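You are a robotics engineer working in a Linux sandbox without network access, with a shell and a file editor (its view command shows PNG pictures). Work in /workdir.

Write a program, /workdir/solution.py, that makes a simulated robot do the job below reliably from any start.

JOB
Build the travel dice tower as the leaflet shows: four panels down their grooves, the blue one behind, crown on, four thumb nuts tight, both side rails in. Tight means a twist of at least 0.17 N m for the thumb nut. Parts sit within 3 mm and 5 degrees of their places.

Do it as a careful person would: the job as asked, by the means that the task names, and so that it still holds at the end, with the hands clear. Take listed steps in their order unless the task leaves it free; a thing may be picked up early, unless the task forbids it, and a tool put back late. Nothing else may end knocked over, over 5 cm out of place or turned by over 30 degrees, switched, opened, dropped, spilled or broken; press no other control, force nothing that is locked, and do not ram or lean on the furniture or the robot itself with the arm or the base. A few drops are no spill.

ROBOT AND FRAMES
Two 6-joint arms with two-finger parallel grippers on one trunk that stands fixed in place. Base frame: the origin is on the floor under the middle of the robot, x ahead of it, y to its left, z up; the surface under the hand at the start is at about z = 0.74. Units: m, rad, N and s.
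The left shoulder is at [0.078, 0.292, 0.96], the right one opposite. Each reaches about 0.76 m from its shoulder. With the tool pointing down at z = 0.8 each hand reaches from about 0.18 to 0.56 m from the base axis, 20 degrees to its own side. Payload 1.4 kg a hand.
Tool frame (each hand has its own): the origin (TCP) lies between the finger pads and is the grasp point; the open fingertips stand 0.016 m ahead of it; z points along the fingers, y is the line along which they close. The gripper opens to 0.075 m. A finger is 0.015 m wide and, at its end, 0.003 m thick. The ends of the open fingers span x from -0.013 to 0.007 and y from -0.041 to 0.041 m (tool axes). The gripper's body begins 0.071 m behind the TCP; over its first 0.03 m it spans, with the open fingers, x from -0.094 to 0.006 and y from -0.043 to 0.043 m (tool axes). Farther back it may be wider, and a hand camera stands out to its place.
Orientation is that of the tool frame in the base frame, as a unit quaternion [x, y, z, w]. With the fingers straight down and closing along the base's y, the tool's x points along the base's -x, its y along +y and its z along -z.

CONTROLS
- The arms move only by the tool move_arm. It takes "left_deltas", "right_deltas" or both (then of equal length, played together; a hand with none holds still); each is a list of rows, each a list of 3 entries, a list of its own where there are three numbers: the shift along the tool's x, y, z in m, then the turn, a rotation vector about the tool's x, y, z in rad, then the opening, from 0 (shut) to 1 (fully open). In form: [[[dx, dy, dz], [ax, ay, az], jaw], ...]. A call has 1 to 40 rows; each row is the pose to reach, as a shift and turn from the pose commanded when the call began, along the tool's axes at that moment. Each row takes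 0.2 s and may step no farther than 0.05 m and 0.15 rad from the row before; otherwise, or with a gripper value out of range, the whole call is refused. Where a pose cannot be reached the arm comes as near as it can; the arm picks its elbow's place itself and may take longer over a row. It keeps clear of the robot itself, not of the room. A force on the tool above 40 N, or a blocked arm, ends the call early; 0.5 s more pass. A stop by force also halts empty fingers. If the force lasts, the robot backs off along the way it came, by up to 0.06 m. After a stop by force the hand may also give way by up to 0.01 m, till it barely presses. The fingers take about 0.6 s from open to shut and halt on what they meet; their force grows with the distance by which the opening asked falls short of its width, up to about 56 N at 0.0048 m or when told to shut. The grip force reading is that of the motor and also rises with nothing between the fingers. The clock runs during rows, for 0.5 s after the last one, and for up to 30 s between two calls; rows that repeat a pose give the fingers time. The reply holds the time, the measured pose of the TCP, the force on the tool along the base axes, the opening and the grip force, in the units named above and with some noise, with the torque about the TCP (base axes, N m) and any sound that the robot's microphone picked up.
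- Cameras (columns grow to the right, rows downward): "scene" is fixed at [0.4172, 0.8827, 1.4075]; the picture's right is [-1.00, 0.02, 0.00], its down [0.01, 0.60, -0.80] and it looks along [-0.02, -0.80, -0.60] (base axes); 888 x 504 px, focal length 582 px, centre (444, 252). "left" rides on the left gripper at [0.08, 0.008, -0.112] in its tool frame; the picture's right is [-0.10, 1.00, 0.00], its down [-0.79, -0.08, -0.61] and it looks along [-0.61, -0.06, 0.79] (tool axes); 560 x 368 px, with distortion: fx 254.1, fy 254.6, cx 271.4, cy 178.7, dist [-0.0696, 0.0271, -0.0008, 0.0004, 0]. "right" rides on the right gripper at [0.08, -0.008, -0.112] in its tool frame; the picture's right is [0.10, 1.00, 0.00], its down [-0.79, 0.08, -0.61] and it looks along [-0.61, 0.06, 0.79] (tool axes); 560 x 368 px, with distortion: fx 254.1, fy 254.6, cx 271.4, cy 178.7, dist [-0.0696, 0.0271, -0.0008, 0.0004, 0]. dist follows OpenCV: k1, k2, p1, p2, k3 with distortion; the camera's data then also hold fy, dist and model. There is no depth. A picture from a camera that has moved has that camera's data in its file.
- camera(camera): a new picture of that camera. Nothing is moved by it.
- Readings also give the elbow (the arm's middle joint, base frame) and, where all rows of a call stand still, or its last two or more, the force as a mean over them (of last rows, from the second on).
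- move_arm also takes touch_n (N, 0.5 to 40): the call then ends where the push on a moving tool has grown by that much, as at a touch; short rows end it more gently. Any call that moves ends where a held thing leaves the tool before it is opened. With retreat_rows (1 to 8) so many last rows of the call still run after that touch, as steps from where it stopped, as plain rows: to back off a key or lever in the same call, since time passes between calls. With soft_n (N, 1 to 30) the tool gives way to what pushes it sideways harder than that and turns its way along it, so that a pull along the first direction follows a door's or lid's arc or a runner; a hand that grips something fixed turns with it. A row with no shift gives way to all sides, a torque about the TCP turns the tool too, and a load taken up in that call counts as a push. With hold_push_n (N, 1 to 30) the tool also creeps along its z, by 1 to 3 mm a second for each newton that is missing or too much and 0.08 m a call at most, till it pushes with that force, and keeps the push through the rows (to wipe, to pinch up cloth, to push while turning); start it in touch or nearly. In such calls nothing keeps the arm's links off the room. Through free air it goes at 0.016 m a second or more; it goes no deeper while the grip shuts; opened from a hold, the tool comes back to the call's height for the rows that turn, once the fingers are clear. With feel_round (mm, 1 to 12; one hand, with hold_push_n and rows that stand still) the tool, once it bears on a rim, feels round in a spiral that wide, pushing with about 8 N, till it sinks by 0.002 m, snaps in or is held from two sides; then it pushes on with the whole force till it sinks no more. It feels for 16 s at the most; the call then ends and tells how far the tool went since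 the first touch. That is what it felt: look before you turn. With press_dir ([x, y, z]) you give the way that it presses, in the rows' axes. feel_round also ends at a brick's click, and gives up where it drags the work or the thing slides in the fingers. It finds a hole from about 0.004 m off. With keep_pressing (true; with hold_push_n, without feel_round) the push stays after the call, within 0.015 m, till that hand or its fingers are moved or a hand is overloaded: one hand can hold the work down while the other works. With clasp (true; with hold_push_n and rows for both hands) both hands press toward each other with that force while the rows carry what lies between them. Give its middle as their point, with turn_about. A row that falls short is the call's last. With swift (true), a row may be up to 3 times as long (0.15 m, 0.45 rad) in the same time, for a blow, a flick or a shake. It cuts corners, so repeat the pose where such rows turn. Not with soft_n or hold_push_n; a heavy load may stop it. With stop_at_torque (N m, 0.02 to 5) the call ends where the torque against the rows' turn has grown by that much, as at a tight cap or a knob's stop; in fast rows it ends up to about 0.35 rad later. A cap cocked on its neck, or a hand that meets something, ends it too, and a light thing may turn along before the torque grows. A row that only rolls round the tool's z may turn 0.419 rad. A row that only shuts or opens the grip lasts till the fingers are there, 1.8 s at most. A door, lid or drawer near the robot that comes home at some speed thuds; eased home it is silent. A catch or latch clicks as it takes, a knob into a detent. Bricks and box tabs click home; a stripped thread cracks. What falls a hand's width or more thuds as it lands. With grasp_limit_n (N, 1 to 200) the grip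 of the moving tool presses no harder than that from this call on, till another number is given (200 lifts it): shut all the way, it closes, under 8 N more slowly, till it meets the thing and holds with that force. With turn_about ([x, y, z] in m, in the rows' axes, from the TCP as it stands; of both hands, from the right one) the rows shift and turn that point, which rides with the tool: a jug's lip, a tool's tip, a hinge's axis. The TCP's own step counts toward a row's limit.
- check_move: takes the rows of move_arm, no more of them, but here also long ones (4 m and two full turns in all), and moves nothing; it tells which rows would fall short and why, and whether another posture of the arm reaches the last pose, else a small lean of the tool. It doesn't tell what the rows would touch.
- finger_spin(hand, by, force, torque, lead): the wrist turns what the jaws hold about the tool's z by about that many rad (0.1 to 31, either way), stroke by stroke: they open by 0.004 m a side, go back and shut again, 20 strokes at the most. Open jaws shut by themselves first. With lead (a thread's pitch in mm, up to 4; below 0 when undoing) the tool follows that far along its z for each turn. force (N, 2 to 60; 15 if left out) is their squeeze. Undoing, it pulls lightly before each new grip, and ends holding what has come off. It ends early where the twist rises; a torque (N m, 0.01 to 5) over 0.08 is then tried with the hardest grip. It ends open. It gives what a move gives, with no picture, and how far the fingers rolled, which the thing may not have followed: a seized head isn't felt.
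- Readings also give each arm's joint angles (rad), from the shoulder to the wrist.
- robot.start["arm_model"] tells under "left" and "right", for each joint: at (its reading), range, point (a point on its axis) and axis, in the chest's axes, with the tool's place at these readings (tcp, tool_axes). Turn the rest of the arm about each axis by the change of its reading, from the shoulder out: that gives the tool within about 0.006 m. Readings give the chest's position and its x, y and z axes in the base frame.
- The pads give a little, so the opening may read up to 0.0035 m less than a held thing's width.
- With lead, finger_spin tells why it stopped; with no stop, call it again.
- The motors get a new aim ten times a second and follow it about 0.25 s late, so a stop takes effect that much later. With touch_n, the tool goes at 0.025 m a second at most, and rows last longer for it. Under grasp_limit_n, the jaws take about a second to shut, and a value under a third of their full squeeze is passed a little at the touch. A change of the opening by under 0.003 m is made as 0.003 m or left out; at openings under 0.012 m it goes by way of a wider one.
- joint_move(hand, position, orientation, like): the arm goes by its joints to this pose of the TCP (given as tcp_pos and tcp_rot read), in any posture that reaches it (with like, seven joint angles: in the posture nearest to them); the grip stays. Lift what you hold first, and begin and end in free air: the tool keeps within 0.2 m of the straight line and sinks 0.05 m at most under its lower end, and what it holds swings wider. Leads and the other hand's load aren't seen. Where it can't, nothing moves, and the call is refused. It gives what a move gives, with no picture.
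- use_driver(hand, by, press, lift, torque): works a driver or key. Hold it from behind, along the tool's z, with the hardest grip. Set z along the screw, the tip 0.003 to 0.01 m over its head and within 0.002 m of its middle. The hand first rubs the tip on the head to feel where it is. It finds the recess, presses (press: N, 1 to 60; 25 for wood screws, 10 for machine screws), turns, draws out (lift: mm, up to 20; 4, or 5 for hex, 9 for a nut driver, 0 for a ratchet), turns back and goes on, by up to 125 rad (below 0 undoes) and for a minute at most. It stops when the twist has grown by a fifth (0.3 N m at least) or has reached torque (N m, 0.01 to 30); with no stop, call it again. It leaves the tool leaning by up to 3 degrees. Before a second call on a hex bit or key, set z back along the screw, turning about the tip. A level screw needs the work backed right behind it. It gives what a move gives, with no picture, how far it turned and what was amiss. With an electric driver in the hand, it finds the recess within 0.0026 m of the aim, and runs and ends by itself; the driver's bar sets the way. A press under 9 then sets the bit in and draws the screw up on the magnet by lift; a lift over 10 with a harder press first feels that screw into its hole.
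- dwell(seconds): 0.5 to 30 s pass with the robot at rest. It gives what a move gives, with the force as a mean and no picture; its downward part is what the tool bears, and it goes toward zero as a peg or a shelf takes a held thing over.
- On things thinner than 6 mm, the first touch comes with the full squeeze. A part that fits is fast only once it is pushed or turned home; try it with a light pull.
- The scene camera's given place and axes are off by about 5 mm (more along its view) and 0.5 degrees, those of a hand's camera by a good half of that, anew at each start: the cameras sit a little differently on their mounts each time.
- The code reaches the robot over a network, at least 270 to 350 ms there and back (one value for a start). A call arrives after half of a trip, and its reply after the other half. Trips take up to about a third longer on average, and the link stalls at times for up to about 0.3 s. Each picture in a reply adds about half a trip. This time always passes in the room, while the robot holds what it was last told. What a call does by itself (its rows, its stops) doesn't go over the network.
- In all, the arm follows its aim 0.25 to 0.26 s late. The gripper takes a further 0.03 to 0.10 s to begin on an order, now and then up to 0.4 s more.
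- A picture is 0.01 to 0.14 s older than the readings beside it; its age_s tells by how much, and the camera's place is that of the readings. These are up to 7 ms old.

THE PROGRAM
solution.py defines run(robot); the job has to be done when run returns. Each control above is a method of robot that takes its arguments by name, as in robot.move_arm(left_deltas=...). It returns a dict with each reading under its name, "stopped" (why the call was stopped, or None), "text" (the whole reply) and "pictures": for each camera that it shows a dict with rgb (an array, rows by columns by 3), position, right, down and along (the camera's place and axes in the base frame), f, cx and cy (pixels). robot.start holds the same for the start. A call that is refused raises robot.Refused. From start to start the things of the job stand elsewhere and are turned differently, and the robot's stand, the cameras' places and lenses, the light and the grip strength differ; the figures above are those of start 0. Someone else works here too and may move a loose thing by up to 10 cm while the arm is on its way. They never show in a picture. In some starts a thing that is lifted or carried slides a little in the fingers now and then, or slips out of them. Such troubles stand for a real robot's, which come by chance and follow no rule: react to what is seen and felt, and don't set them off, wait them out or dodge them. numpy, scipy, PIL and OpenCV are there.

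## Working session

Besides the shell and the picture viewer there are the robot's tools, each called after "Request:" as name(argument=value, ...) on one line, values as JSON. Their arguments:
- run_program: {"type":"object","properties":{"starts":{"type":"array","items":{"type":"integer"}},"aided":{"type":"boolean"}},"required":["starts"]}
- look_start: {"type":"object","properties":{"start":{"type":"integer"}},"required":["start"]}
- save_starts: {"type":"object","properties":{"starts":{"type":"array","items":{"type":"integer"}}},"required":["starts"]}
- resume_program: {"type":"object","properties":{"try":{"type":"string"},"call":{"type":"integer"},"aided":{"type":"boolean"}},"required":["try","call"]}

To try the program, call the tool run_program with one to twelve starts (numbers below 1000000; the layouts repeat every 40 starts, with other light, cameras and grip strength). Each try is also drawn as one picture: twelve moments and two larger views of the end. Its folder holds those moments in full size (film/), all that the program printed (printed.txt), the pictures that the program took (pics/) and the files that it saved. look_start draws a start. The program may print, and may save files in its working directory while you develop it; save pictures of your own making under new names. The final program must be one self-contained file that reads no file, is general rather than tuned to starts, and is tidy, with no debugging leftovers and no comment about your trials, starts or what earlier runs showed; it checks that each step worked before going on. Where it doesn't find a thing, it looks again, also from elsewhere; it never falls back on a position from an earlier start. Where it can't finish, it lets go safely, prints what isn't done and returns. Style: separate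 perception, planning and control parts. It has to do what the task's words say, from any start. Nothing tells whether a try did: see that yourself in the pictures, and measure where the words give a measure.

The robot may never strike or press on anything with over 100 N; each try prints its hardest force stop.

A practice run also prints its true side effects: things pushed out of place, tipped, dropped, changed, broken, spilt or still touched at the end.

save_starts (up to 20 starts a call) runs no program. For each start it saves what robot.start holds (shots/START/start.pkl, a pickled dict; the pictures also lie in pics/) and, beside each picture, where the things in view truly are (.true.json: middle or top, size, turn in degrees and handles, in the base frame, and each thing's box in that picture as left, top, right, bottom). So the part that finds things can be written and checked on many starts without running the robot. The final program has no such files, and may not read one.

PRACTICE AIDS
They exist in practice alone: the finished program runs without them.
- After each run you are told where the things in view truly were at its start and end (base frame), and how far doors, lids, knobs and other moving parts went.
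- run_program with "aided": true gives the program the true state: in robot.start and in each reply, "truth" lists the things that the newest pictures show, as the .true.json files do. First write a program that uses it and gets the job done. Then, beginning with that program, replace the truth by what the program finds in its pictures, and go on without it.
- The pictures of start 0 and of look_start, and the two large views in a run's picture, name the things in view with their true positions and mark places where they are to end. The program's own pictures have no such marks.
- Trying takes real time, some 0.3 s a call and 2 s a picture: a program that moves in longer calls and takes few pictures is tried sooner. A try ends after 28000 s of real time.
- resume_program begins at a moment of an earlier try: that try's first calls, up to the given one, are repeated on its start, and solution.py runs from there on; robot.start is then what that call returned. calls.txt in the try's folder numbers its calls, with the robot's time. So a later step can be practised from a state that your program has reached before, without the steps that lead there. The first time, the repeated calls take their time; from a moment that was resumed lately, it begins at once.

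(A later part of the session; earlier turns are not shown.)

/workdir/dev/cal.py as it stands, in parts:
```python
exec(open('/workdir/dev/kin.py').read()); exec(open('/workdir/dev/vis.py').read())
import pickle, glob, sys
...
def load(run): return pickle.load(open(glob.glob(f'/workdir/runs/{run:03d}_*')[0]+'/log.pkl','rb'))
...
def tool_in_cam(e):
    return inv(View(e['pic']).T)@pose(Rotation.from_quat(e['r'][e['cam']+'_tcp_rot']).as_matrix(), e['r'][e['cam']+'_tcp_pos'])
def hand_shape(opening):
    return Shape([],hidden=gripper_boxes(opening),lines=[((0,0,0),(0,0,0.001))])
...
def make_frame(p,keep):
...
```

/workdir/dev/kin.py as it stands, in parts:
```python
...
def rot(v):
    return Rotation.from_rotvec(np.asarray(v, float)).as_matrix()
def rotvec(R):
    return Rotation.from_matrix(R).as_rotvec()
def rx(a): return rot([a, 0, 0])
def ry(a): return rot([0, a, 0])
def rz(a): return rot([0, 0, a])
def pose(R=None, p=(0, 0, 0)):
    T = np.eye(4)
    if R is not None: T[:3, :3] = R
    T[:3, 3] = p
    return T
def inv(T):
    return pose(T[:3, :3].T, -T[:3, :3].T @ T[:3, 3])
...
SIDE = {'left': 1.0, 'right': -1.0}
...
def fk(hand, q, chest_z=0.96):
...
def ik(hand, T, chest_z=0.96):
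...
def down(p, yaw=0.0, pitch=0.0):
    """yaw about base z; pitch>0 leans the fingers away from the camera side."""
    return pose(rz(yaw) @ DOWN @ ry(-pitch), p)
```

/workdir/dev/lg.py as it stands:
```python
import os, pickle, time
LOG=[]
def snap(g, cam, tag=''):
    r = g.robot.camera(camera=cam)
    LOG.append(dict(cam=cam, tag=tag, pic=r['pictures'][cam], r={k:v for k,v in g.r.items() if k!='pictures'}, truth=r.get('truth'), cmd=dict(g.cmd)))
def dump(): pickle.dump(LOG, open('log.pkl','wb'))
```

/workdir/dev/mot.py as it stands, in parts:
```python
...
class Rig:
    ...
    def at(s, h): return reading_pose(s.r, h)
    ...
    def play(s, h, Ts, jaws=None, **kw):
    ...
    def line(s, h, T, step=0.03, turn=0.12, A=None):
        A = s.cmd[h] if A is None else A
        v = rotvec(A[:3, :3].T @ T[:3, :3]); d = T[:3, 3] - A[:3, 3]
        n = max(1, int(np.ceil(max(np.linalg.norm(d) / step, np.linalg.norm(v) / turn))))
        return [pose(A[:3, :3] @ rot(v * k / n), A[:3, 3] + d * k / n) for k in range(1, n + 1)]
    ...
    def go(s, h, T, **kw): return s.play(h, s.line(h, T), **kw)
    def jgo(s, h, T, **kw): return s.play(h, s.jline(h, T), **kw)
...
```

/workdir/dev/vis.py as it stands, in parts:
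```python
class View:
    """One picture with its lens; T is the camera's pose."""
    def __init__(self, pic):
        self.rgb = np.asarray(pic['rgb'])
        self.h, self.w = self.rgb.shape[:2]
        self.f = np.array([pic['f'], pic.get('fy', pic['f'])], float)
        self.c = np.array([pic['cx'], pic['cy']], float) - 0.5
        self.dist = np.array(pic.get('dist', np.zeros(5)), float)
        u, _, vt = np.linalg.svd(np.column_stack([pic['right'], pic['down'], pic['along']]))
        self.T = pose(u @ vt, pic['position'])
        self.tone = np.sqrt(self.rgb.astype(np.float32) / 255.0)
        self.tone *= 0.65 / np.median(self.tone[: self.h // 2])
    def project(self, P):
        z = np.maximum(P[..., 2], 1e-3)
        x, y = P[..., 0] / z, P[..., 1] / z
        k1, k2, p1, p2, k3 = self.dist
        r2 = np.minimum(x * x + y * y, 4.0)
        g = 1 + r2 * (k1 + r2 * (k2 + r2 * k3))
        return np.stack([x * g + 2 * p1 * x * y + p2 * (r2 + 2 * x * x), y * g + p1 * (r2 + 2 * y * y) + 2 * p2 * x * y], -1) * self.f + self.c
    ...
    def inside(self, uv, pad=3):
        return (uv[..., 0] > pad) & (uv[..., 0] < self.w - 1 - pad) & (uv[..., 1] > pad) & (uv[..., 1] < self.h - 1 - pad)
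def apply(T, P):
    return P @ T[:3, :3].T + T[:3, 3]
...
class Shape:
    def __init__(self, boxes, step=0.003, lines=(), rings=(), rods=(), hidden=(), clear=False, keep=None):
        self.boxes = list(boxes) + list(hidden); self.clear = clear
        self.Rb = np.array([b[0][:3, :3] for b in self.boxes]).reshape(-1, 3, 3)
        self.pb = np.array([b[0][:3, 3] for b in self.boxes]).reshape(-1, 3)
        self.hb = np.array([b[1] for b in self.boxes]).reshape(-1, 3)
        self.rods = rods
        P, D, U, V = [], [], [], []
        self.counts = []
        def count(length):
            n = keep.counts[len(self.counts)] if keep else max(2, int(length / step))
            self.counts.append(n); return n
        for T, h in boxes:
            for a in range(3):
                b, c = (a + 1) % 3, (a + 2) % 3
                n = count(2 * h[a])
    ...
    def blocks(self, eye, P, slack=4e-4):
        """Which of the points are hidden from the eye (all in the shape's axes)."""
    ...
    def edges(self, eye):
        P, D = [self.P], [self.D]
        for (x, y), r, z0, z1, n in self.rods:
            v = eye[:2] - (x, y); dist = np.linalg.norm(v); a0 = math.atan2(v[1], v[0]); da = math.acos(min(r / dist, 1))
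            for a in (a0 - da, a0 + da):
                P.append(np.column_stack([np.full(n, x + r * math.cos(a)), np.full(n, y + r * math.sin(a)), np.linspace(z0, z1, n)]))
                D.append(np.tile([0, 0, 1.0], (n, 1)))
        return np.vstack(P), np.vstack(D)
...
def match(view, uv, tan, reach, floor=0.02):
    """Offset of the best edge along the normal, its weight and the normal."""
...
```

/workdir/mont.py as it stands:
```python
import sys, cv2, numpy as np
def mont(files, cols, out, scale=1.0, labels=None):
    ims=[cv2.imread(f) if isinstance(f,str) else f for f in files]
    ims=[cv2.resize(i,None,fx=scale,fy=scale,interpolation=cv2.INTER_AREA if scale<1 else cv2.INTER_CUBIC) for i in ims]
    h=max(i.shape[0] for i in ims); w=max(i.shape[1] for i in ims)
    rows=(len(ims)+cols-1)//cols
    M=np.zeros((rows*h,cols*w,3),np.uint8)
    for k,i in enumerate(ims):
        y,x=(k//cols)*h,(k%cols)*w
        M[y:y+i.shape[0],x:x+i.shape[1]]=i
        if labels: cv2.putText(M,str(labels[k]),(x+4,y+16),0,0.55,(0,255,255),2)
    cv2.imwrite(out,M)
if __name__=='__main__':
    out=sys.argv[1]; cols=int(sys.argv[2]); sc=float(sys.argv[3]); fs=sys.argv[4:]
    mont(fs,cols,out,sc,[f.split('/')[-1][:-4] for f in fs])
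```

```bash
cd /workdir && cat > dev/vis2.py <<'E'
def twist(x): return pose(rot(x[3:6]), x[:3])
def untwist(T): return np.r_[T[:3, 3], rotvec(T[:3, :3])]
def ramp(x, lo, hi): return np.clip((x - lo) / (hi - lo), 0, 1)
def colour_map(view, name):
    if name not in view.maps:
        L = np.log(cv2.GaussianBlur(view.rgb.astype(np.float32), (0, 0), 0.7) + 6.0)
        r, g, b = L[..., 0], L[..., 1], L[..., 2]
        view.maps[name] = {
            'green': lambda: ramp(g - r, 0.25, 0.45) * ramp(g - b, -0.02, 0.1),
            'blue': lambda: ramp(b - r, 0.4, 0.7) * ramp(b - g, 0.15, 0.35),
            'red': lambda: ramp(r - g, 0.75, 1.05) * ramp(b - g, -0.25, -0.1),
            'yellow': lambda: ramp(g - b, 0.75, 1.05) * ramp(g - r, -0.5, -0.35),
            'wood': lambda: ramp(r - b, 0.25, 0.5) * ramp(r - g, 0.1, 0.22),
        }[name]().astype(np.float32)
    return view.maps[name]
def edge_maps(view, blur):
    key = ('edges', blur)
    if key not in view.maps:
        if 'edges' not in view.maps:
            t = cv2.GaussianBlur(view.tone, (0, 0), 0.8)
            grey = t.mean(2, keepdims=True)
            t = np.concatenate([grey * 3 ** 0.5, 2 * (t - grey)], 2)
            gx, gy = cv2.Sobel(t, -1, 1, 0, scale=0.125), cv2.Sobel(t, -1, 0, 1, scale=0.125)
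            a, b = (gx * gx - gy * gy).sum(2), 2 * (gx * gy).sum(2)
            m = np.sqrt(np.hypot(a, b)); ang = np.arctan2(b, a)
            m = m * m / (m * m + 0.045 ** 2)
            view.maps['edges'] = [(m * np.exp(3 * (np.cos(ang - k * np.pi / 6) - 1))).astype(np.float32) for k in range(12)]
        view.maps[key] = np.stack([cv2.GaussianBlur(e, (0, 0), blur) - cv2.GaussianBlur(e, (0, 0), 2 * blur + 3) for e in view.maps['edges']]) * (1.5 + blur)
    return view.maps[key]
def lookup(view, image, uv, layer=None):
    u = np.clip(np.rint(uv[..., 0]).astype(int), 0, view.w - 1); v = np.clip(np.rint(uv[..., 1]).astype(int), 0, view.h - 1)
    return (image[v, u] if layer is None else image[layer, v, u]) * view.inside(uv, 0)
def seen(view, shape, C, others, P):
    Pc = apply(C, P)
    ok = view.inside(view.project(Pc)) & (Pc[:, 2] > 0.02)
    if not shape.clear: ok[ok] = ~shape.blocks(inv(C)[:3, 3], P[ok])
    for s, Co in others:
        Ci = inv(Co); ok[ok] = ~s.blocks(Ci[:3, 3], apply(Ci, Pc[ok]))
    return ok
def outline(view, shape, C, others):
    P, D = shape.edges(inv(C)[:3, 3])
    ok = seen(view, shape, C, others, P)
    P, D = P[ok], D[ok]
    uv = view.project(apply(C, P))
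    tan = view.project(apply(C, P + 1e-3 * D)) - uv
    n = np.linalg.norm(tan, axis=1)
    w = np.minimum(1, n * shape.step * 1000 / 2.5) 
    ok = w > 0.12
    return P[ok], uv[ok], tan[ok] / n[ok, None], w[ok]
def search(view, shape, C, spread, others, blurs, rng, pivot=np.zeros(3), count=300):
    """Cross-entropy search round the pose C (shape in camera)."""
    mean, cov = np.zeros(6), np.diag(np.square(spread))
    A = pose(None, pivot); best = -1
    for blur in blurs:
        Cm = C @ A @ twist(mean) @ inv(A)
        P, _, tan, w = outline(view, shape, Cm, others)
        if len(P) < 20: return Cm, -1
        pick = rng.choice(len(P), 250, p=w / w.sum())
        layer = np.rint(np.arctan2(tan[pick, 0], -tan[pick, 1]) * 12 / np.pi).astype(int) % 12
        X = mean + rng.standard_normal((count, 6)) @ np.linalg.cholesky(cov).T
        R = C[:3, :3] @ Rotation.from_rotvec(X[:, 3:]).as_matrix()
        t = apply(C, X[:, :3] + pivot)
        place = lambda Q: view.project((Q - pivot) @ R.transpose(0, 2, 1) + t[:, None])
        score = lookup(view, edge_maps(view, blur), place(P[pick]), layer).mean(1)
        for name, Q, gain in shape.patches:
            Q = Q[seen(view, shape, Cm, others, Q)]
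            if len(Q): score = score + gain * lookup(view, colour_map(view, name), place(Q)).mean(1)
        score = score - 0.002 * ((X / spread) ** 2).sum(1)
        top = np.argsort(-score)[:count // 10]
        d = X[top] - mean
        cov = 0.7 * d.T @ d / len(top) + 0.15 * cov
        mean, best = X[top[:len(top) // 2]].mean(0), score[top].mean()
    return C @ A @ twist(mean) @ inv(A), best
def edge_terms(view, shape, C, others, reach):
    """Offsets to the picture's edges and their derivatives by a twist of the shape."""
    P, uv, tan, w0 = outline(view, shape, C, others)
    if len(P) < 4: return np.zeros((0, 6)), np.zeros(0), np.zeros(0), np.zeros(0)
    off, w, nrm = match(view, uv, tan, reach)
    Pc = apply(C, P)
    G = np.column_stack([((view.project(Pc + 1e-5 * C[:3, k]) - uv) * nrm).sum(1) for k in range(3)]) / 1e-5
    return np.hstack([G, np.cross(P, G)]), off, w * w0, w0
def refine(view, shape, C, others, prior=None, reaches=(4, 3, 2, 2)):
    C0 = C
    prior = np.diag([1e3] * 3 + [10] * 3) if prior is None else prior
    for reach in reaches:
        J, off, w, w0 = edge_terms(view, shape, C, others, reach)
        x = np.zeros(6); x0 = untwist(inv(C) @ C0)
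        for _ in range(6):
            r = off - J @ x; W = w / (1 + (r / (0.2 * reach + 0.1)) ** 2) ** 2
            H = J.T @ (J * W[:, None])
            x = np.linalg.solve(H + prior, J.T @ (W * off) + prior @ x0)
        C = C @ twist(x)
    return C, H, (w0 * (w > 0) * (np.abs(r) < 0.6)).sum() / max(w0.sum(), 1e-9), w0.sum()
def grid(x, y, z, n=5):
    g = np.meshgrid(*[np.linspace(*a, n) if np.size(a) > 1 else [a] for a in (x, y, z)])
    return np.column_stack([a.ravel() for a in g])
E
python3 - <<'E'
import re
s=open('/workdir/dev/vis.py').read()
s=s.replace("self.tone *= 0.65 / np.median(self.tone[: self.h // 2])","self.tone *= 0.65 / np.median(self.tone[: self.h // 2])\n        self.maps = {}")
s=s.replace("self.rods = rods\n","self.rods = rods; self.step = step; self.patches = []\n")
open('/workdir/dev/vis.py','w').write(s)
s=open('/workdir/dev/cal.py').read()
s=s.replace("exec(open('/workdir/dev/vis.py').read())","exec(open('/workdir/dev/vis.py').read()); exec(open('/workdir/dev/vis2.py').read())")
open('/workdir/dev/cal.py','w').write(s)
E
cat > dev/t.py <<'E'
exec(open('/workdir/dev/cal.py').read())
import time
L=load(6); p=pickle.load(open('/workdir/dev/F1.pkl','rb'))[0]
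p.update(hb=.02,ht=.154,hy=.052,hf=.0205,sd=.01,rt=.0024)
S=make_frame(p,None)
S.patches=[('green',grid((-.002,.102),(-.034,.034),.021,7),0.3),('green',np.vstack([grid((0.005,.11),(-.056,-.043),.021,4),grid((0.005,.11),(.043,.056),.021,4),grid((-.03,-.02),(-.03,.03),.028,4)]),-0.3)]
F=pose(rz(np.radians(-141)),[0.378,-0.038,0.74]); rng=np.random.default_rng(0)
out=[];ims=[]
for i,e in enumerate(L):
    v=View(e['pic']); occ=[(hand_shape(0.075),tool_in_cam(e))]; C=inv(v.T)@F
    t=time.time(); res=[]
    for k in range(3):
        C1,sc=search(v,S,C,np.array([.015,.015,.008,.04,.04,.04]),occ,[6,6,4,4,3,3,2,2,1.5],rng,np.array([0,0,.06]))
        res.append(refine(v,S,C1,occ)+(sc,))
    b=max(res,key=lambda a:a[2]); out.append(b)
    E=untwist(inv(v.T)@F@inv(b[0]))
    print(i,e['cam'],e['tag'],[round(float(a[2]),2) for a in res],round(b[3]),(E*np.array([1000]*3+[57.3]*3)).round(1),round(time.time()-t,1))
pickle.dump(out,open('/workdir/dev/r6.pkl','wb'))
E
python3 dev/t.py
```

```text
0 left view [0.61, 0.61, 0.61] 1377 [-13.3   0.7   0.6  -0.2   1.9  -2.1] 1.3
1 left view [0.69, 0.7, 0.69] 1114 [-8.9 -3.4 -3.5 -0.7  1.1 -2. ] 1.1
2 left view [0.64, 0.64, 0.64] 1073 [-14.5  -4.2  -4.2  -1.2   1.6  -1.3] 1.1
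3 left view [0.63, 0.63, 0.62] 1100 [-9.2  1.  -0.8 -0.7  1.3 -1.9] 1.1
4 left view [0.65, 0.65, 0.65] 855 [-11.1   4.6   3.9   0.3   2.   -2.3] 1.0
5 left view [0.61, 0.61, 0.62] 1305 [-13.   -3.6  -4.8  -0.9   1.4  -1.1] 1.2
6 left view [0.62, 0.62, 0.62] 1178 [-1.   0.5 -5.4 -0.2  0.2 -2.3] 1.0
7 left view [0.64, 0.64, 0.64] 1314 [-8.  -2.7 -2.5 -0.9  1.3 -2. ] 0.8
8 left view [0.6, 0.61, 0.6] 883 [-8.7  4.7  1.7  0.2  1.7 -2. ] 0.8
9 left view [0.7, 0.7, 0.69] 875 [-5.5  5.4  0.7  0.1  1.6 -1.7] 1.0
10 left view [0.67, 0.67, 0.66] 1188 [-11.7   3.2  -0.7  -0.3   1.7  -1.3] 1.0
11 left view [0.58, 0.59, 0.59] 1207 [-16.2  -5.4  -6.2  -1.4   1.9  -1.4] 1.1
12 left view [0.59, 0.6, 0.59] 960 [-12.5   4.3  -2.4  -0.2   2.1  -1.7] 1.0
13 left view [0.67, 0.67, 0.67] 1241 [-10.5   1.4  -0.8  -0.3   1.6  -1.3] 1.0
14 left view [0.65, 0.65, 0.64] 1209 [-9.4  5.3 -0.7  0.   1.8 -1.7] 1.0
15 left view [0.68, 0.68, 0.68] 1031 [-8.3  6.  -2.5  0.2  1.7 -1.3] 1.0
16 left view [0.59, 0.6, 0.59] 1591 [-9.1 -2.9 -1.7 -0.9  1.4 -2. ] 1.0
17 left view [0.63, 0.63, 0.63] 1136 [-13.7   3.9  -2.5  -0.5   2.   -1.8] 0.9
18 left view [0.64, 0.64, 0.64] 1154 [-6.4 -2.2 -5.2 -0.4  0.7 -1.9] 0.9
19 left view [0.7, 0.69, 0.69] 1002 [-10.1   5.6  -1.    0.3   2.   -1.6] 0.9
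20 left view [0.72, 0.72, 0.72] 1156 [-5.  -3.3 -5.3 -0.7  0.6 -2.2] 0.9
21 left view [0.66, 0.66, 0.66] 1262 [-10.4   1.6  -2.3  -0.5   1.6  -1.6] 1.0
22 left j0 0.03 [0.62, 0.62, 0.62] 1425 [-10.7  -3.2  -1.6  -0.8   1.9  -2.1] 1.0
23 left j0 0.01 [0.62, 0.62, 0.63] 1425 [-11.   -3.   -1.   -0.9   1.6  -1.9] 1.0
24 left j0 -0.03 [0.59, 0.59, 0.59] 1576 [-9.8 -2.2 -0.6 -0.7  1.4 -2.1] 1.1
25 left j0 -0.01 [0.58, 0.58, 0.58] 1537 [-8.4 -3.  -0.7 -0.7  1.5 -2.1] 1.0
26 left j1 0.03 [0.59, 0.59, 0.59] 1453 [-8.4 -3.4 -0.4 -0.7  1.4 -2.1] 1.0
27 left j1 0.01 [0.59, 0.59, 0.59] 1458 [-9.9 -3.3 -0.9 -0.8  1.6 -2.1] 1.0
28 left j1 -0.03 [0.59, 0.59, 0.58] 1485 [-10.   -2.9  -1.2  -0.8   1.6  -2. ] 1.0
29 left j1 -0.01 [0.59, 0.6, 0.6] 1464 [-10.   -3.1  -0.9  -0.8   1.5  -2. ] 1.0
30 left j2 0.03 [0.6, 0.6, 0.61] 1367 [-10.1  -3.8  -0.4  -0.8   1.4  -2. ] 1.0
31 left j2 0.01 [0.61, 0.61, 0.6] 1451 [-10.3  -3.6  -0.9  -0.9   1.6  -2. ] 1.0
32 left j2 -0.03 [0.6, 0.6, 0.6] 1503 [-9.  -2.2 -0.5 -0.7  1.4 -2. ] 1.0
33 left j2 -0.01 [0.59, 0.59, 0.58] 1460 [-9.5 -3.5 -0.4 -0.8  1.4 -2. ] 1.1
34 left j3 0.03 [0.59, 0.59, 0.59] 1388 [-8.6 -3.4 -0.2 -0.8  1.2 -1.9] 1.0
35 left j3 0.01 [0.6, 0.59, 0.6] 1444 [-9.7 -3.1 -0.5 -0.8  1.5 -2. ] 1.1
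36 left j3 -0.03 [0.58, 0.59, 0.59] 1498 [-10.3  -2.4  -1.3  -0.7   1.6  -2. ] 1.1
37 left j3 -0.01 [0.59, 0.59, 0.59] 1468 [-10.1  -3.   -0.9  -0.8   1.6  -2. ] 1.1
38 left j4 0.03 [0.57, 0.57, 0.57] 1533 [-10.5  -3.   -0.8  -0.8   1.5  -2. ] 1.0
39 left j4 0.01 [0.58, 0.58, 0.57] 1480 [-9.1 -3.1 -0.2 -0.7  1.3 -2. ] 1.0
40 left j4 -0.03 [0.61, 0.61, 0.61] 1412 [-10.8  -3.6  -0.8  -0.9   1.7  -1.9] 1.0
41 left j4 -0.01 [0.6, 0.59, 0.59] 1430 [-9.7 -3.5 -0.8 -0.9  1.5 -2. ] 1.0
42 left j5 0.03 [0.59, 0.58, 0.59] 1460 [-10.2  -3.   -1.   -0.8   1.5  -2. ] 1.0
43 left j5 0.01 [0.61, 0.61, 0.6] 1444 [-10.8  -3.3  -1.   -0.9   1.6  -2. ] 1.0
44 left j5 -0.03 [0.59, 0.58, 0.59] 1438 [-10.8  -2.7  -1.   -0.8   1.7  -2. ] 1.0
45 left j5 -0.01 [0.59, 0.6, 0.6] 1445 [-10.1  -2.7  -0.9  -0.8   1.5  -2. ] 1.0
46 right view [0.72, 0.72, 0.72] 1132 [-7.7 -7.9 -5.6  0.2  3.3  0.5] 1.0
47 right view [0.68, 0.68, 0.68] 1239 [-6.4 -4.3 -5.6  1.1  1.8  0.6] 1.2
48 right view [0.73, 0.73, 0.73] 1305 [-9.6 -6.8 -8.4  1.   3.1  0.3] 1.3
49 right view [0.78, 0.78, 0.78] 1356 [-2.8 -0.8 -3.6  0.3 -0.8 -1.7] 1.1
50 right view [0.7, 0.71, 0.71] 1481 [-8.9 -5.6  1.3 -1.2 -0.4 -3.6] 1.0
51 right view [0.7, 0.69, 0.7] 1326 [-10.2  -5.2  -6.1   1.8   3.3  -0.3] 1.0
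52 right view [0.66, 0.66, 0.66] 1298 [-10.8  -1.6  -9.    2.8   0.9  -1.3] 1.1
53 right view [0.69, 0.7, 0.7] 1131 [-8.5 -0.3 -7.7  2.8  1.  -0.7] 1.0
54 right view [0.77, 0.76, 0.76] 1216 [-9.7 -0.2 -9.3  2.7  0.7 -0.3] 0.9
55 right view [0.67, 0.68, 0.68] 1022 [-10.4  -1.5  -7.2   3.    1.   -1.2] 0.9
56 right view [0.68, 0.69, 0.68] 1226 [-4.8  0.9 -5.8  2.1 -0.3 -1. ] 1.0
57 right view [0.69, 0.69, 0.69] 1128 [-6.  -9.8 -7.9 -0.4  2.4  1.1] 1.0
58 right view [0.67, 0.67, 0.67] 1099 [-5.3  1.1 -5.8  2.2 -0.  -1. ] 1.0
59 right view [0.68, 0.69, 0.68] 1129 [-5.9 -0.7 -6.6  1.6 -1.1 -1.9] 1.1
60 right view [0.71, 0.71, 0.71] 1017 [-6.1  1.2 -8.3  2.   0.5  0.1] 0.9
61 right view [0.63, 0.63, 0.63] 1096 [-7.8 -1.6 -6.4  2.8  1.4 -1.1] 1.1
62 right view [0.73, 0.72, 0.73] 1252 [-5.  -5.4 -0.2 -1.3 -0.9 -2.3] 1.1
63 right view [0.71, 0.7, 0.71] 1346 [-3.7 -8.3 -7.4  0.4  1.7  0.6] 1.1
64 right view [0.71, 0.71, 0.7] 1243 [-4.4 -6.9 -7.1  0.5  1.8  0.8] 1.3
65 right view [0.64, 0.64, 0.64] 1145 [-4.4  4.8 -6.6  2.8  0.4 -0.3] 1.3
66 right view [0.65, 0.65, 0.65] 963 [-10.1  -5.9  -9.    1.4   3.    0.2] 1.1
67 right view [0.68, 0.68, 0.68] 1212 [-6.4  1.2 -5.6  1.2 -1.1 -2.8] 1.0
```

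```bash
cd /workdir && cat > dev/t.py <<'E'
exec(open('/workdir/dev/cal.py').read())
L=load(6); out=pickle.load(open('/workdir/dev/r6.pkl','rb'))
def frames(hand,q):
    s=SIDE[hand]; Ts=[]
    T = pose(rz(-s * q[0]), [0.06, s * 0.3, .96]);Ts.append((T,-s*T[:3,2]))
    T = T @ pose(ry(q[1]), [0.02, 0, 0]);Ts.append((T,T[:3,1]))
    T = T @ pose(ry(q[2] - np.pi / 2), [0, 0, 0.264]);Ts.append((T,T[:3,1]))
    T = T @ pose(ry(q[3] - np.pi / 2), [0.245, 0, 0.06]);Ts.append((T,T[:3,1]))
    T = T @ pose(rx(s * (q[4] - np.pi / 2)), [0, 0, -0.074]);Ts.append((T,s*T[:3,0]))
    T = T @ pose(rz(s * q[5]));Ts.append((T,s*T[:3,2]))
    return Ts
def grav(hand,q):
    Ts=frames(hand,q); m=[0,1.4,1.0,0.45,0.4,0.7]; c=[(0,0,0),(0,0,.13),(.12,0,.05),(0.02,0,-.05),(0,0,0),(-0.005,0,-.075)]
    P=[apply(T,np.array(ci,float)) for (T,a),ci in zip(Ts,c)]
    return np.array([sum(a@np.cross(P[k]-T[:3,3],[0,0,-9.81*m[k]]) for k in range(j,6)) for j,(T,a) in enumerate(Ts)])
D=[]
for e,o in zip(L,out):
    h=e['cam']; X=tool_in_cam(e); T=pose(Rotation.from_quat(e['r'][h+'_tcp_rot']).as_matrix(), e['r'][h+'_tcp_pos'])
    Xn=inv(X)
    D.append((h,View(e['pic']).T,Xn,o[0],e['tag']))
for h in SIDE:
    A=np.array([untwist(d[2]) for d in D if d[0]==h]); print(h,A.mean(0),A.std(0))
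Xn={h:twist(np.array([untwist(d[2]) for d in D if d[0]==h]).mean(0)) for h in SIDE}
Q=[ik(d[0],d[1]@inv(Xn[d[0]]))[0] for d in D]; G=[grav(d[0],q) for d,q in zip(D,Q)]
print(np.array(G).mean(0),np.array(G).std(0))
def model(x,use):
    F=pose(rz(np.radians(-141)+x[2]),[0.378+x[0],-0.038+x[1],0.74]); R=[];dq=[]
    for d,q,g in zip(D,Q,G):
        y=x[3:][(0 if d[0]=='left' else 24):]
        qq=q+y[:6]+use[0]*y[12:18]*g+use[1]*y[18:24]*np.tanh(g/0.03)
        Tt=F@inv(d[3])@inv(Xn[d[0]]@twist(y[6:12]))
        R.append(untwist(inv(fk(d[0],qq))@Tt)); dq.append(ik(d[0],Tt)[0]-q)
    return np.array(R),np.array(dq)
sig=np.r_[.0005,.0005,.008,np.tile(np.r_[[.03]*6,[.003]*3,[.005]*3,[.005]*6,[.005]*6],2)]
for use in ((0,0),(1,0),(1,1)):
    s=least_squares(lambda x:np.r_[(model(x,use)[0]/([.0005]*3+[.003]*3)).ravel(),x/sig],np.zeros(51),loss='soft_l1')
    R,dq=model(s.x,use); print(use,s.x[:3]*1000)
    for k,h in enumerate(SIDE):
        m=np.array([d[0]==h and d[4]=='view' for d in D]); print(h,(R[m].std(0)*1000).round(2)); print((s.x[3+24*k:27+24*k].reshape(4,6)*1000).round(1))
for i in range(22,46): print(D[i][4],(R[i]*1000).round(1),((dq[i]-dq[22:46].mean(0))*1000).round(1))
E
python3 dev/t.py
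```

```text
left [ 0.0795  0.0085 -0.1106 -0.4965 -0.5474  1.6013] [0.0006 0.0005 0.0003 0.0011 0.001  0.0009]
right [ 0.0799 -0.0079 -0.1121 -0.5335 -0.4837  1.4153] [0.0003 0.0003 0.0002 0.0009 0.0011 0.0011]
[0.     8.1342 5.378  0.3725 0.0272 0.0004] [0.     2.4911 0.2018 0.2155 0.1095 0.008 ]
(0, 0) [ -0.3351 -10.0618 -23.523 ]
left [2.18 1.75 1.17 3.77 3.93 3.37]
[[ 18.3   6.8  -7.8 -13.   -1.5  38.7]
 [ -2.5   0.9  -0.5  -0.2  -2.8  -1.5]
 [ -0.   -0.    0.   -0.    0.   -0. ]
 [  0.    0.   -0.   -0.   -0.   -0. ]]
right [1.11 1.09 1.09 4.63 5.35 3.68]
[[-24.    6.   -1.4  37.4  20.6 -26.8]
 [ -2.4  -3.1  -6.   -0.2  -0.7  -0.4]
 [  0.    0.    0.    0.    0.    0. ]
 [  0.    0.    0.    0.    0.    0. ]]
(1, 0) [  0.1223  -6.9535 -17.841 ]
left [1.72 1.6  1.28 3.47 3.61 3.29]
[[ 15.  -13.1  -6.3 -15.5  -0.1  40.5]
 [ -1.7   0.2  -0.3  -1.8  -3.1  -2.4]
 [  0.    1.2   1.7   4.5  -0.6  -0. ]
 [ -0.   -0.    0.    0.   -0.   -0. ]]
right [1.12 1.02 1.08 4.99 3.98 3.37]
[[-17.8  20.  -31.6  39.3  21.7 -26.3]
 [ -2.7  -3.8  -5.2  -1.2  -0.7  -0.2]
 [ -0.   -0.9   3.3   6.2 -21.3   0.1]
 [  0.    0.    0.    0.    0.    0. ]]
(1, 1) [  0.1504  -6.9557 -17.6545]
left [1.72 1.6  1.28 3.49 3.62 3.31]
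[[ 15.  -12.8  -6.4 -14.9  -0.1  40.7]
 [ -1.7   0.2  -0.2  -1.8  -3.1  -2.4]
 [  0.    1.2   1.7   4.5  -0.6  -0. ]
 [ -0.   -0.3  -0.2  -0.5  -0.   -0.4]]
right [1.17 1.05 1.06 4.87 3.91 3.21]
[[-17.9  19.6 -32.   36.8  20.9 -26.6]
 [ -2.8  -3.6  -5.3  -1.4  -1.2  -0.7]
 [ -0.   -0.9   3.7   2.6  -5.8   0. ]
 [  0.    0.5  -0.6   3.3  -2.9   1.3]]
j0 0.03 [ 0.7  0.5 -0.4 -4.7 -0.1 -5.6] [ 0.3 -4.4  5.8 -1.8  4.3  4.9]
j0 0.01 [ 0.1 -0.8 -0.3 -1.8 -1.5  0.3] [ 2.7 -3.3  4.  -2.2  1.4  1.4]
j0 -0.03 [-0.7 -0.4 -0.1  2.4  2.  -0.6] [  0.5   6.7 -12.3   8.1  -2.5  -0. ]
j0 -0.01 [-0.3  1.4  0.1  1.9  0.8 -2. ] [-3.5  4.2 -6.9  4.1 -2.6 -2.5]
j1 0.03 [-0.1  1.4  0.4  1.8  0.8 -0.8] [-3.4  3.4 -4.   2.  -2.4 -3.6]
j1 0.01 [ 0.1  0.5 -0.  -1.3 -1.  -2.8] [-0.6 -1.6  2.5 -1.8  0.7  1.3]
j1 -0.03 [ 0.   0.3 -0.1 -2.   0.1 -1.8] [ 0.2 -0.2 -0.5  0.9  1.6  1.1]
j1 -0.01 [-0.1  0.1  0.  -1.  -1.2 -0.5] [ 0.3 -1.3  1.8 -1.6  0.4 -0.1]
j2 0.03 [ 0.4 -0.1  0.6  0.2 -0.7  0.6] [ 0.5 -2.8  6.7 -4.6 -0.7 -1.1]
j2 0.01 [ 0.4  0.   0.1 -1.7 -1.7 -1.7] [ 0.5 -4.4  7.7 -5.   1.1  1.2]
j2 -0.03 [-0.8  0.6  0.1  1.9  1.6  0.1] [ -1.4   7.6 -13.1   7.9  -2.3  -2.5]
j2 -0.01 [-0.   0.3  0.6  1.3 -0.7  0. ] [-0.8 -0.2  2.6 -2.5 -1.9 -1.9]
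j3 0.03 [-0.1  0.8  0.6  2.2  0.8  3.6] [-1.7  2.3 -1.8  0.5 -2.7 -6.4]
j3 0.01 [-0.2  0.4  0.3 -0.5  0.2 -1.5] [-0.6  1.6 -1.8  0.5  0.  -0.1]
j3 -0.03 [-0.2  0.  -0.6 -1.6  0.1 -2.4] [ 0.7  1.4 -4.9  4.   1.2  2. ]
j3 -0.01 [ 0.   0.2 -0.  -2.  -0.4 -1.9] [ 0.3 -0.6  0.7 -0.3  1.5  1.2]
j4 0.03 [ 0.  -0.5  0.   0.7 -0.  -0.4] [ 1.2 -0.3  0.6  0.1 -1.   0.5]
j4 0.01 [-0.3  0.5  0.6  1.6  0.8  1.7] [-1.   3.6 -3.8  1.6 -2.1 -3.8]
j4 -0.03 [ 0.3 -0.4  0.1 -3.4 -2.  -0.6] [ 2.2 -5.3  9.  -6.   2.9  1.9]
j4 -0.01 [ 0.2  0.4  0.2  0.2 -1.3 -1.6] [-0.9 -2.1  4.2 -3.1 -0.9 -0.3]
j5 0.03 [-0.  -0.1 -0.2 -0.9 -0.7 -1.1] [ 0.8 -0.8  0.4 -0.1  0.5  1. ]
j5 0.01 [ 0.2 -0.5 -0.1 -1.6 -1.4 -2. ] [ 1.8 -3.4  5.1 -3.   1.2  2.8]
j5 -0.03 [ 0.  -0.3 -0.3 -1.8 -0.3 -2.3] [ 1.5 -0.8 -0.   0.6  1.5  2.8]
j5 -0.01 [-0.2  0.  -0.2 -0.9 -0.2 -0.6] [ 0.6  0.7 -2.3  1.5  0.5  0.1]
```

```bash
cd /workdir
cat > dev/x1.py <<'E'
def run(robot):
    g = Rig(robot); h = 'left'
    t0 = time.time()
    g.jgo('right', down([0.25, -0.48, 1.0], 0, 0.2))
    T = down([0.40, 0.12, 0.99], -0.4, 0.4)
    g.jgo(h, T)
    def show(tag):
        print(tag, np.round((g.cmd[h] - T)[:3, 3] * 1000, 1), np.round((g.at(h) - T)[:3, 3] * 1000, 1), np.round(rotvec(g.at(h)[:3, :3] @ T[:3, :3].T) * 1000), g.r[h + '_force'], g.r['clock'])
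    show('arr')
    for k in range(2):
        g.r = robot.dwell(seconds=1); show('dwell')
    for k in range(2):
        g.play(h, [T]); show('same')
    for ax in range(3):
        for d in list(np.arange(0.4, 4.1, 0.4)) + list(np.arange(3.6, -0.1, -0.4)):
            g.play(h, [pose(None, np.eye(3)[ax] * d / 1000) @ T]); show('ax%d' % ax)
    for k in range(6):
        A = pose(None, [0, 0, -0.008]) @ T
        g.play(h, g.line(h, A, step=0.001)); show('down')
        g.play(h, g.line(h, T, step=0.004)); show('up')
    print(time.time() - t0)
    # press on the table
    g.jaw[h] = 0
    T = down([0.50, 0.09, 0.755], -0.3, 0.3)
    g.jgo(h, pose(None, [0, 0, 0.23]) @ T); g.go(h, pose(None, [0, 0, 0.02]) @ T); show('over')
    for d in list(range(12, -17, -2)) + list(range(-14, 12, 4)):
        g.play(h, [pose(None, [0, 0, d / 1000]) @ T] * 3); show('press')
    g.go(h, pose(None, [0, 0, 0.02]) @ T); show('over')
    g.play(h, g.line(h, pose(None, [0, 0, -0.02]) @ T, step=0.002), touch_n=3); show('touch'); print(g.r['text'])
    g.play(h, [g.cmd[h]] * 10, hold_push_n=3); show('hold'); print(g.r['text'][-300:])
    g.go(h, pose(None, [0, 0, 0.05]) @ T); show('over')
    print(time.time() - t0)
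E
cat dev/kin.py dev/mot.py dev/lg.py dev/x1.py > solution.py
```

```text
(no output)
```

Request:
run_program(starts=[11], aided=true)

```text
start 11: the program ran to its end; ended at 134 s after 106 calls; force stops 0; side effects: none; picture: runs/007_start11/film.png
truly, at the start (base frame, m): tower frame middle [0.331, -0.025, 0.827], turned -159.0 degrees; short yellow panel middle [0.261, 0.297, 0.798], turned -91.0 degrees; clear panel middle [0.285, 0.181, 0.815], turned -91.0 degrees; blue panel middle [0.372, 0.296, 0.815], turned -91.0 degrees; tall red panel middle [0.345, 0.18, 0.814], turned -91.0 degrees; square crown middle [0.361, -0.26, 0.752], turned -85.0 degrees; side rail middle [0.28, -0.383, 0.761], turned -85.0 degrees; side rail middle [0.269, -0.258, 0.761], turned -85.0 degrees; thumb nut middle [0.409, -0.355, 0.753], turned -85.0 degrees; thumb nut middle [0.414, -0.411, 0.753], turned -85.0 degrees; thumb nut middle [0.351, -0.361, 0.753], turned -85.0 degrees; thumb nut middle [0.356, -0.416, 0.753], turned -85.0 degrees; fittings tray middle [0.344, -0.314, 0.746], turned -85.0 degrees; panel stand middle [0.316, 0.238, 0.753], turned -91.0 degrees; travel tower leaflet middle [0.596, -0.265, 0.873], turned -90.0 degrees
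truly, at the end (base frame, m): tower frame middle [0.331, -0.025, 0.827], turned -159.0 degrees; short yellow panel middle [0.261, 0.297, 0.798], turned -91.0 degrees; clear panel middle [0.285, 0.181, 0.815], turned -91.0 degrees; blue panel middle [0.372, 0.296, 0.815], turned -91.0 degrees; tall red panel middle [0.345, 0.18, 0.814], turned -91.0 degrees; square crown middle [0.361, -0.26, 0.752], turned -85.0 degrees; side rail middle [0.28, -0.383, 0.761], turned -85.0 degrees; side rail middle [0.269, -0.258, 0.761], turned -85.0 degrees; thumb nut middle [0.409, -0.355, 0.753], turned -85.0 degrees; thumb nut middle [0.414, -0.411, 0.753], turned -85.0 degrees; thumb nut middle [0.351, -0.361, 0.753], turned -85.0 degrees; thumb nut middle [0.356, -0.416, 0.753], turned -85.0 degrees; panel stand middle [0.316, 0.238, 0.753], turned -91.0 degrees; fittings tray middle [0.344, -0.314, 0.746], turned -85.0 degrees; travel tower leaflet middle [0.596, -0.265, 0.873], turned -90.0 degrees; red t-shirt middle [0.544, 0.526, 0.79], its own corners (two of the hem, then the upper outer ends) [[0.501, 0.428, 0.746], [0.519, 0.46, 0.745], [0.584, 0.43, 0.774], [0.569, 0.43, 0.748]], the middle of its top edge [0.566, 0.584, 0.823], 12% lying open
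9
press [  0.   0. -12.] [ 1.1 -1.1  1.6] [-4. -4. -1.] [-1.0, 0.4, 5.0] 115.3
press [  0.   0. -14.] [ 1.2 -1.1  1.4] [-4. -4. -1.] [-2.0, 0.4, 5.7] 116.8
press [  0.   0. -16.] [ 1.1 -1.3  1.4] [-4. -4. -1.] [-0.8, 0.4, 6.8] 118.2
press [  0.   0. -14.] [ 1.  -1.3  1.4] [-4. -4. -1.] [-1.5, 0.6, 5.3] 119.5
press [  0.   0. -10.] [ 1.2 -1.1  1.7] [-4. -4. -1.] [-1.5, 0.5, 4.1] 121.0
press [ 0.  0. -6.] [ 1.1 -1.3  1.8] [-4. -4. -1.] [-0.3, -0.6, 3.5] 122.3
press [ 0.  0. -2.] [ 1.  -1.2  2. ] [-4. -4. -1.] [0.8, -0.6, 1.3] 123.7
press [0. 0. 2.] [ 0.4 -0.9  2.3] [-2. -4. -1.] [-0.9, 1.0, 0.0] 125.1
press [0. 0. 6.] [-1.3 -0.5  2.2] [ 2.  3. -2.] [0.0, -0.6, -0.3] 126.5
press [ 0.  0. 10.] [-2.2  0.1  6. ] [ 2.  9. -2.] [0.7, -1.0, -0.6] 127.9
over [ 0.  0. 20.] [-2.   1.1 15.9] [ 2.  7. -0.] [3.9, -2.1, -2.8] 128.9
STOP stopped in row 2 (left hand): the force on the tool changed by as much as was asked; the commanded pose now lies on the row's line, as far along as the tool got
touch [-1.6 -0.8 16.7] [-1.6 -0.8 16.7] [ 2.  5. -2.] [0.5, 0.0, 0.3] 130.1
clock: 130.1
left_tcp_pos: [0.4984, 0.0892, 0.7717]
left_tcp_rot: [0.149, 0.978, -0.022, 0.145]
left_force: [0.5, 0.0, 0.3]
left_ft_torque: [0.01, 0.01, 0.0]
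left_grip_width: 0.0
left_grip_force: 34.2
left_joint angles: [0.45, 0.92, 0.0, 1.323, 0.606, 1.613, 0.141]
left_elbow: [0.267, 0.1999, 1.12]
right_tcp_pos: [0.25, -0.4807, 0.9993]
right_tcp_rot: [0.0, 0.995, -0.001, 0.098]
right_force: [0.3, 0.8, -0.3]
right_ft_torque: [-0.05, 0.02, -0.05]
right_grip_width: 0.0751
right_grip_force: 0.0
right_joint angles: [-0.733, -0.047, 0.0, 1.777, 1.264, 1.44, -0.723]
right_elbow: [0.0659, -0.3048, 1.2238]
left joints allow a turn about the tool's z of: [2.269, -1.92]
chest position: [0.0, -0.0, 0.96]
chest axes: [[1.0, 0.0, 0.0], [0.0, 1.0, 0.0], [0.0, 0.0, 1.0]]
head pan, tilt: [-0.152, 1.124]
stopped in row 2 (left hand): the force on the tool changed by as much as was asked; the commanded pose now lies on the row's line, as far along as the tool got
hold [-1.6 -0.8 16.7] [ 3.7 -2.1  1.8] [ 4.  9. -2.] [-3.2, 0.5, 3.0] 132.8
angles: [-0.733, -0.047, 0.0, 1.777, 1.264, 1.44, -0.723]
right_elbow: [0.0659, -0.3048, 1.2238]
left joints allow a turn about the tool's z of: [2.269, -1.92]
chest position: [-0.0001, -0.0, 0.96]
chest axes: [[1.0, 0.0, 0.0001], [0.0, 1.0, 0.0], [-0.0001, 0.0, 1.0]]
head pan, tilt: [-0.152, 1.124]
over [ 0.  0. 50.] [ 6.1 -0.1 20.5] [ 4.  9. -2.] [-3.8, 1.8, -1.3] 134.0
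141.00936913490295
```

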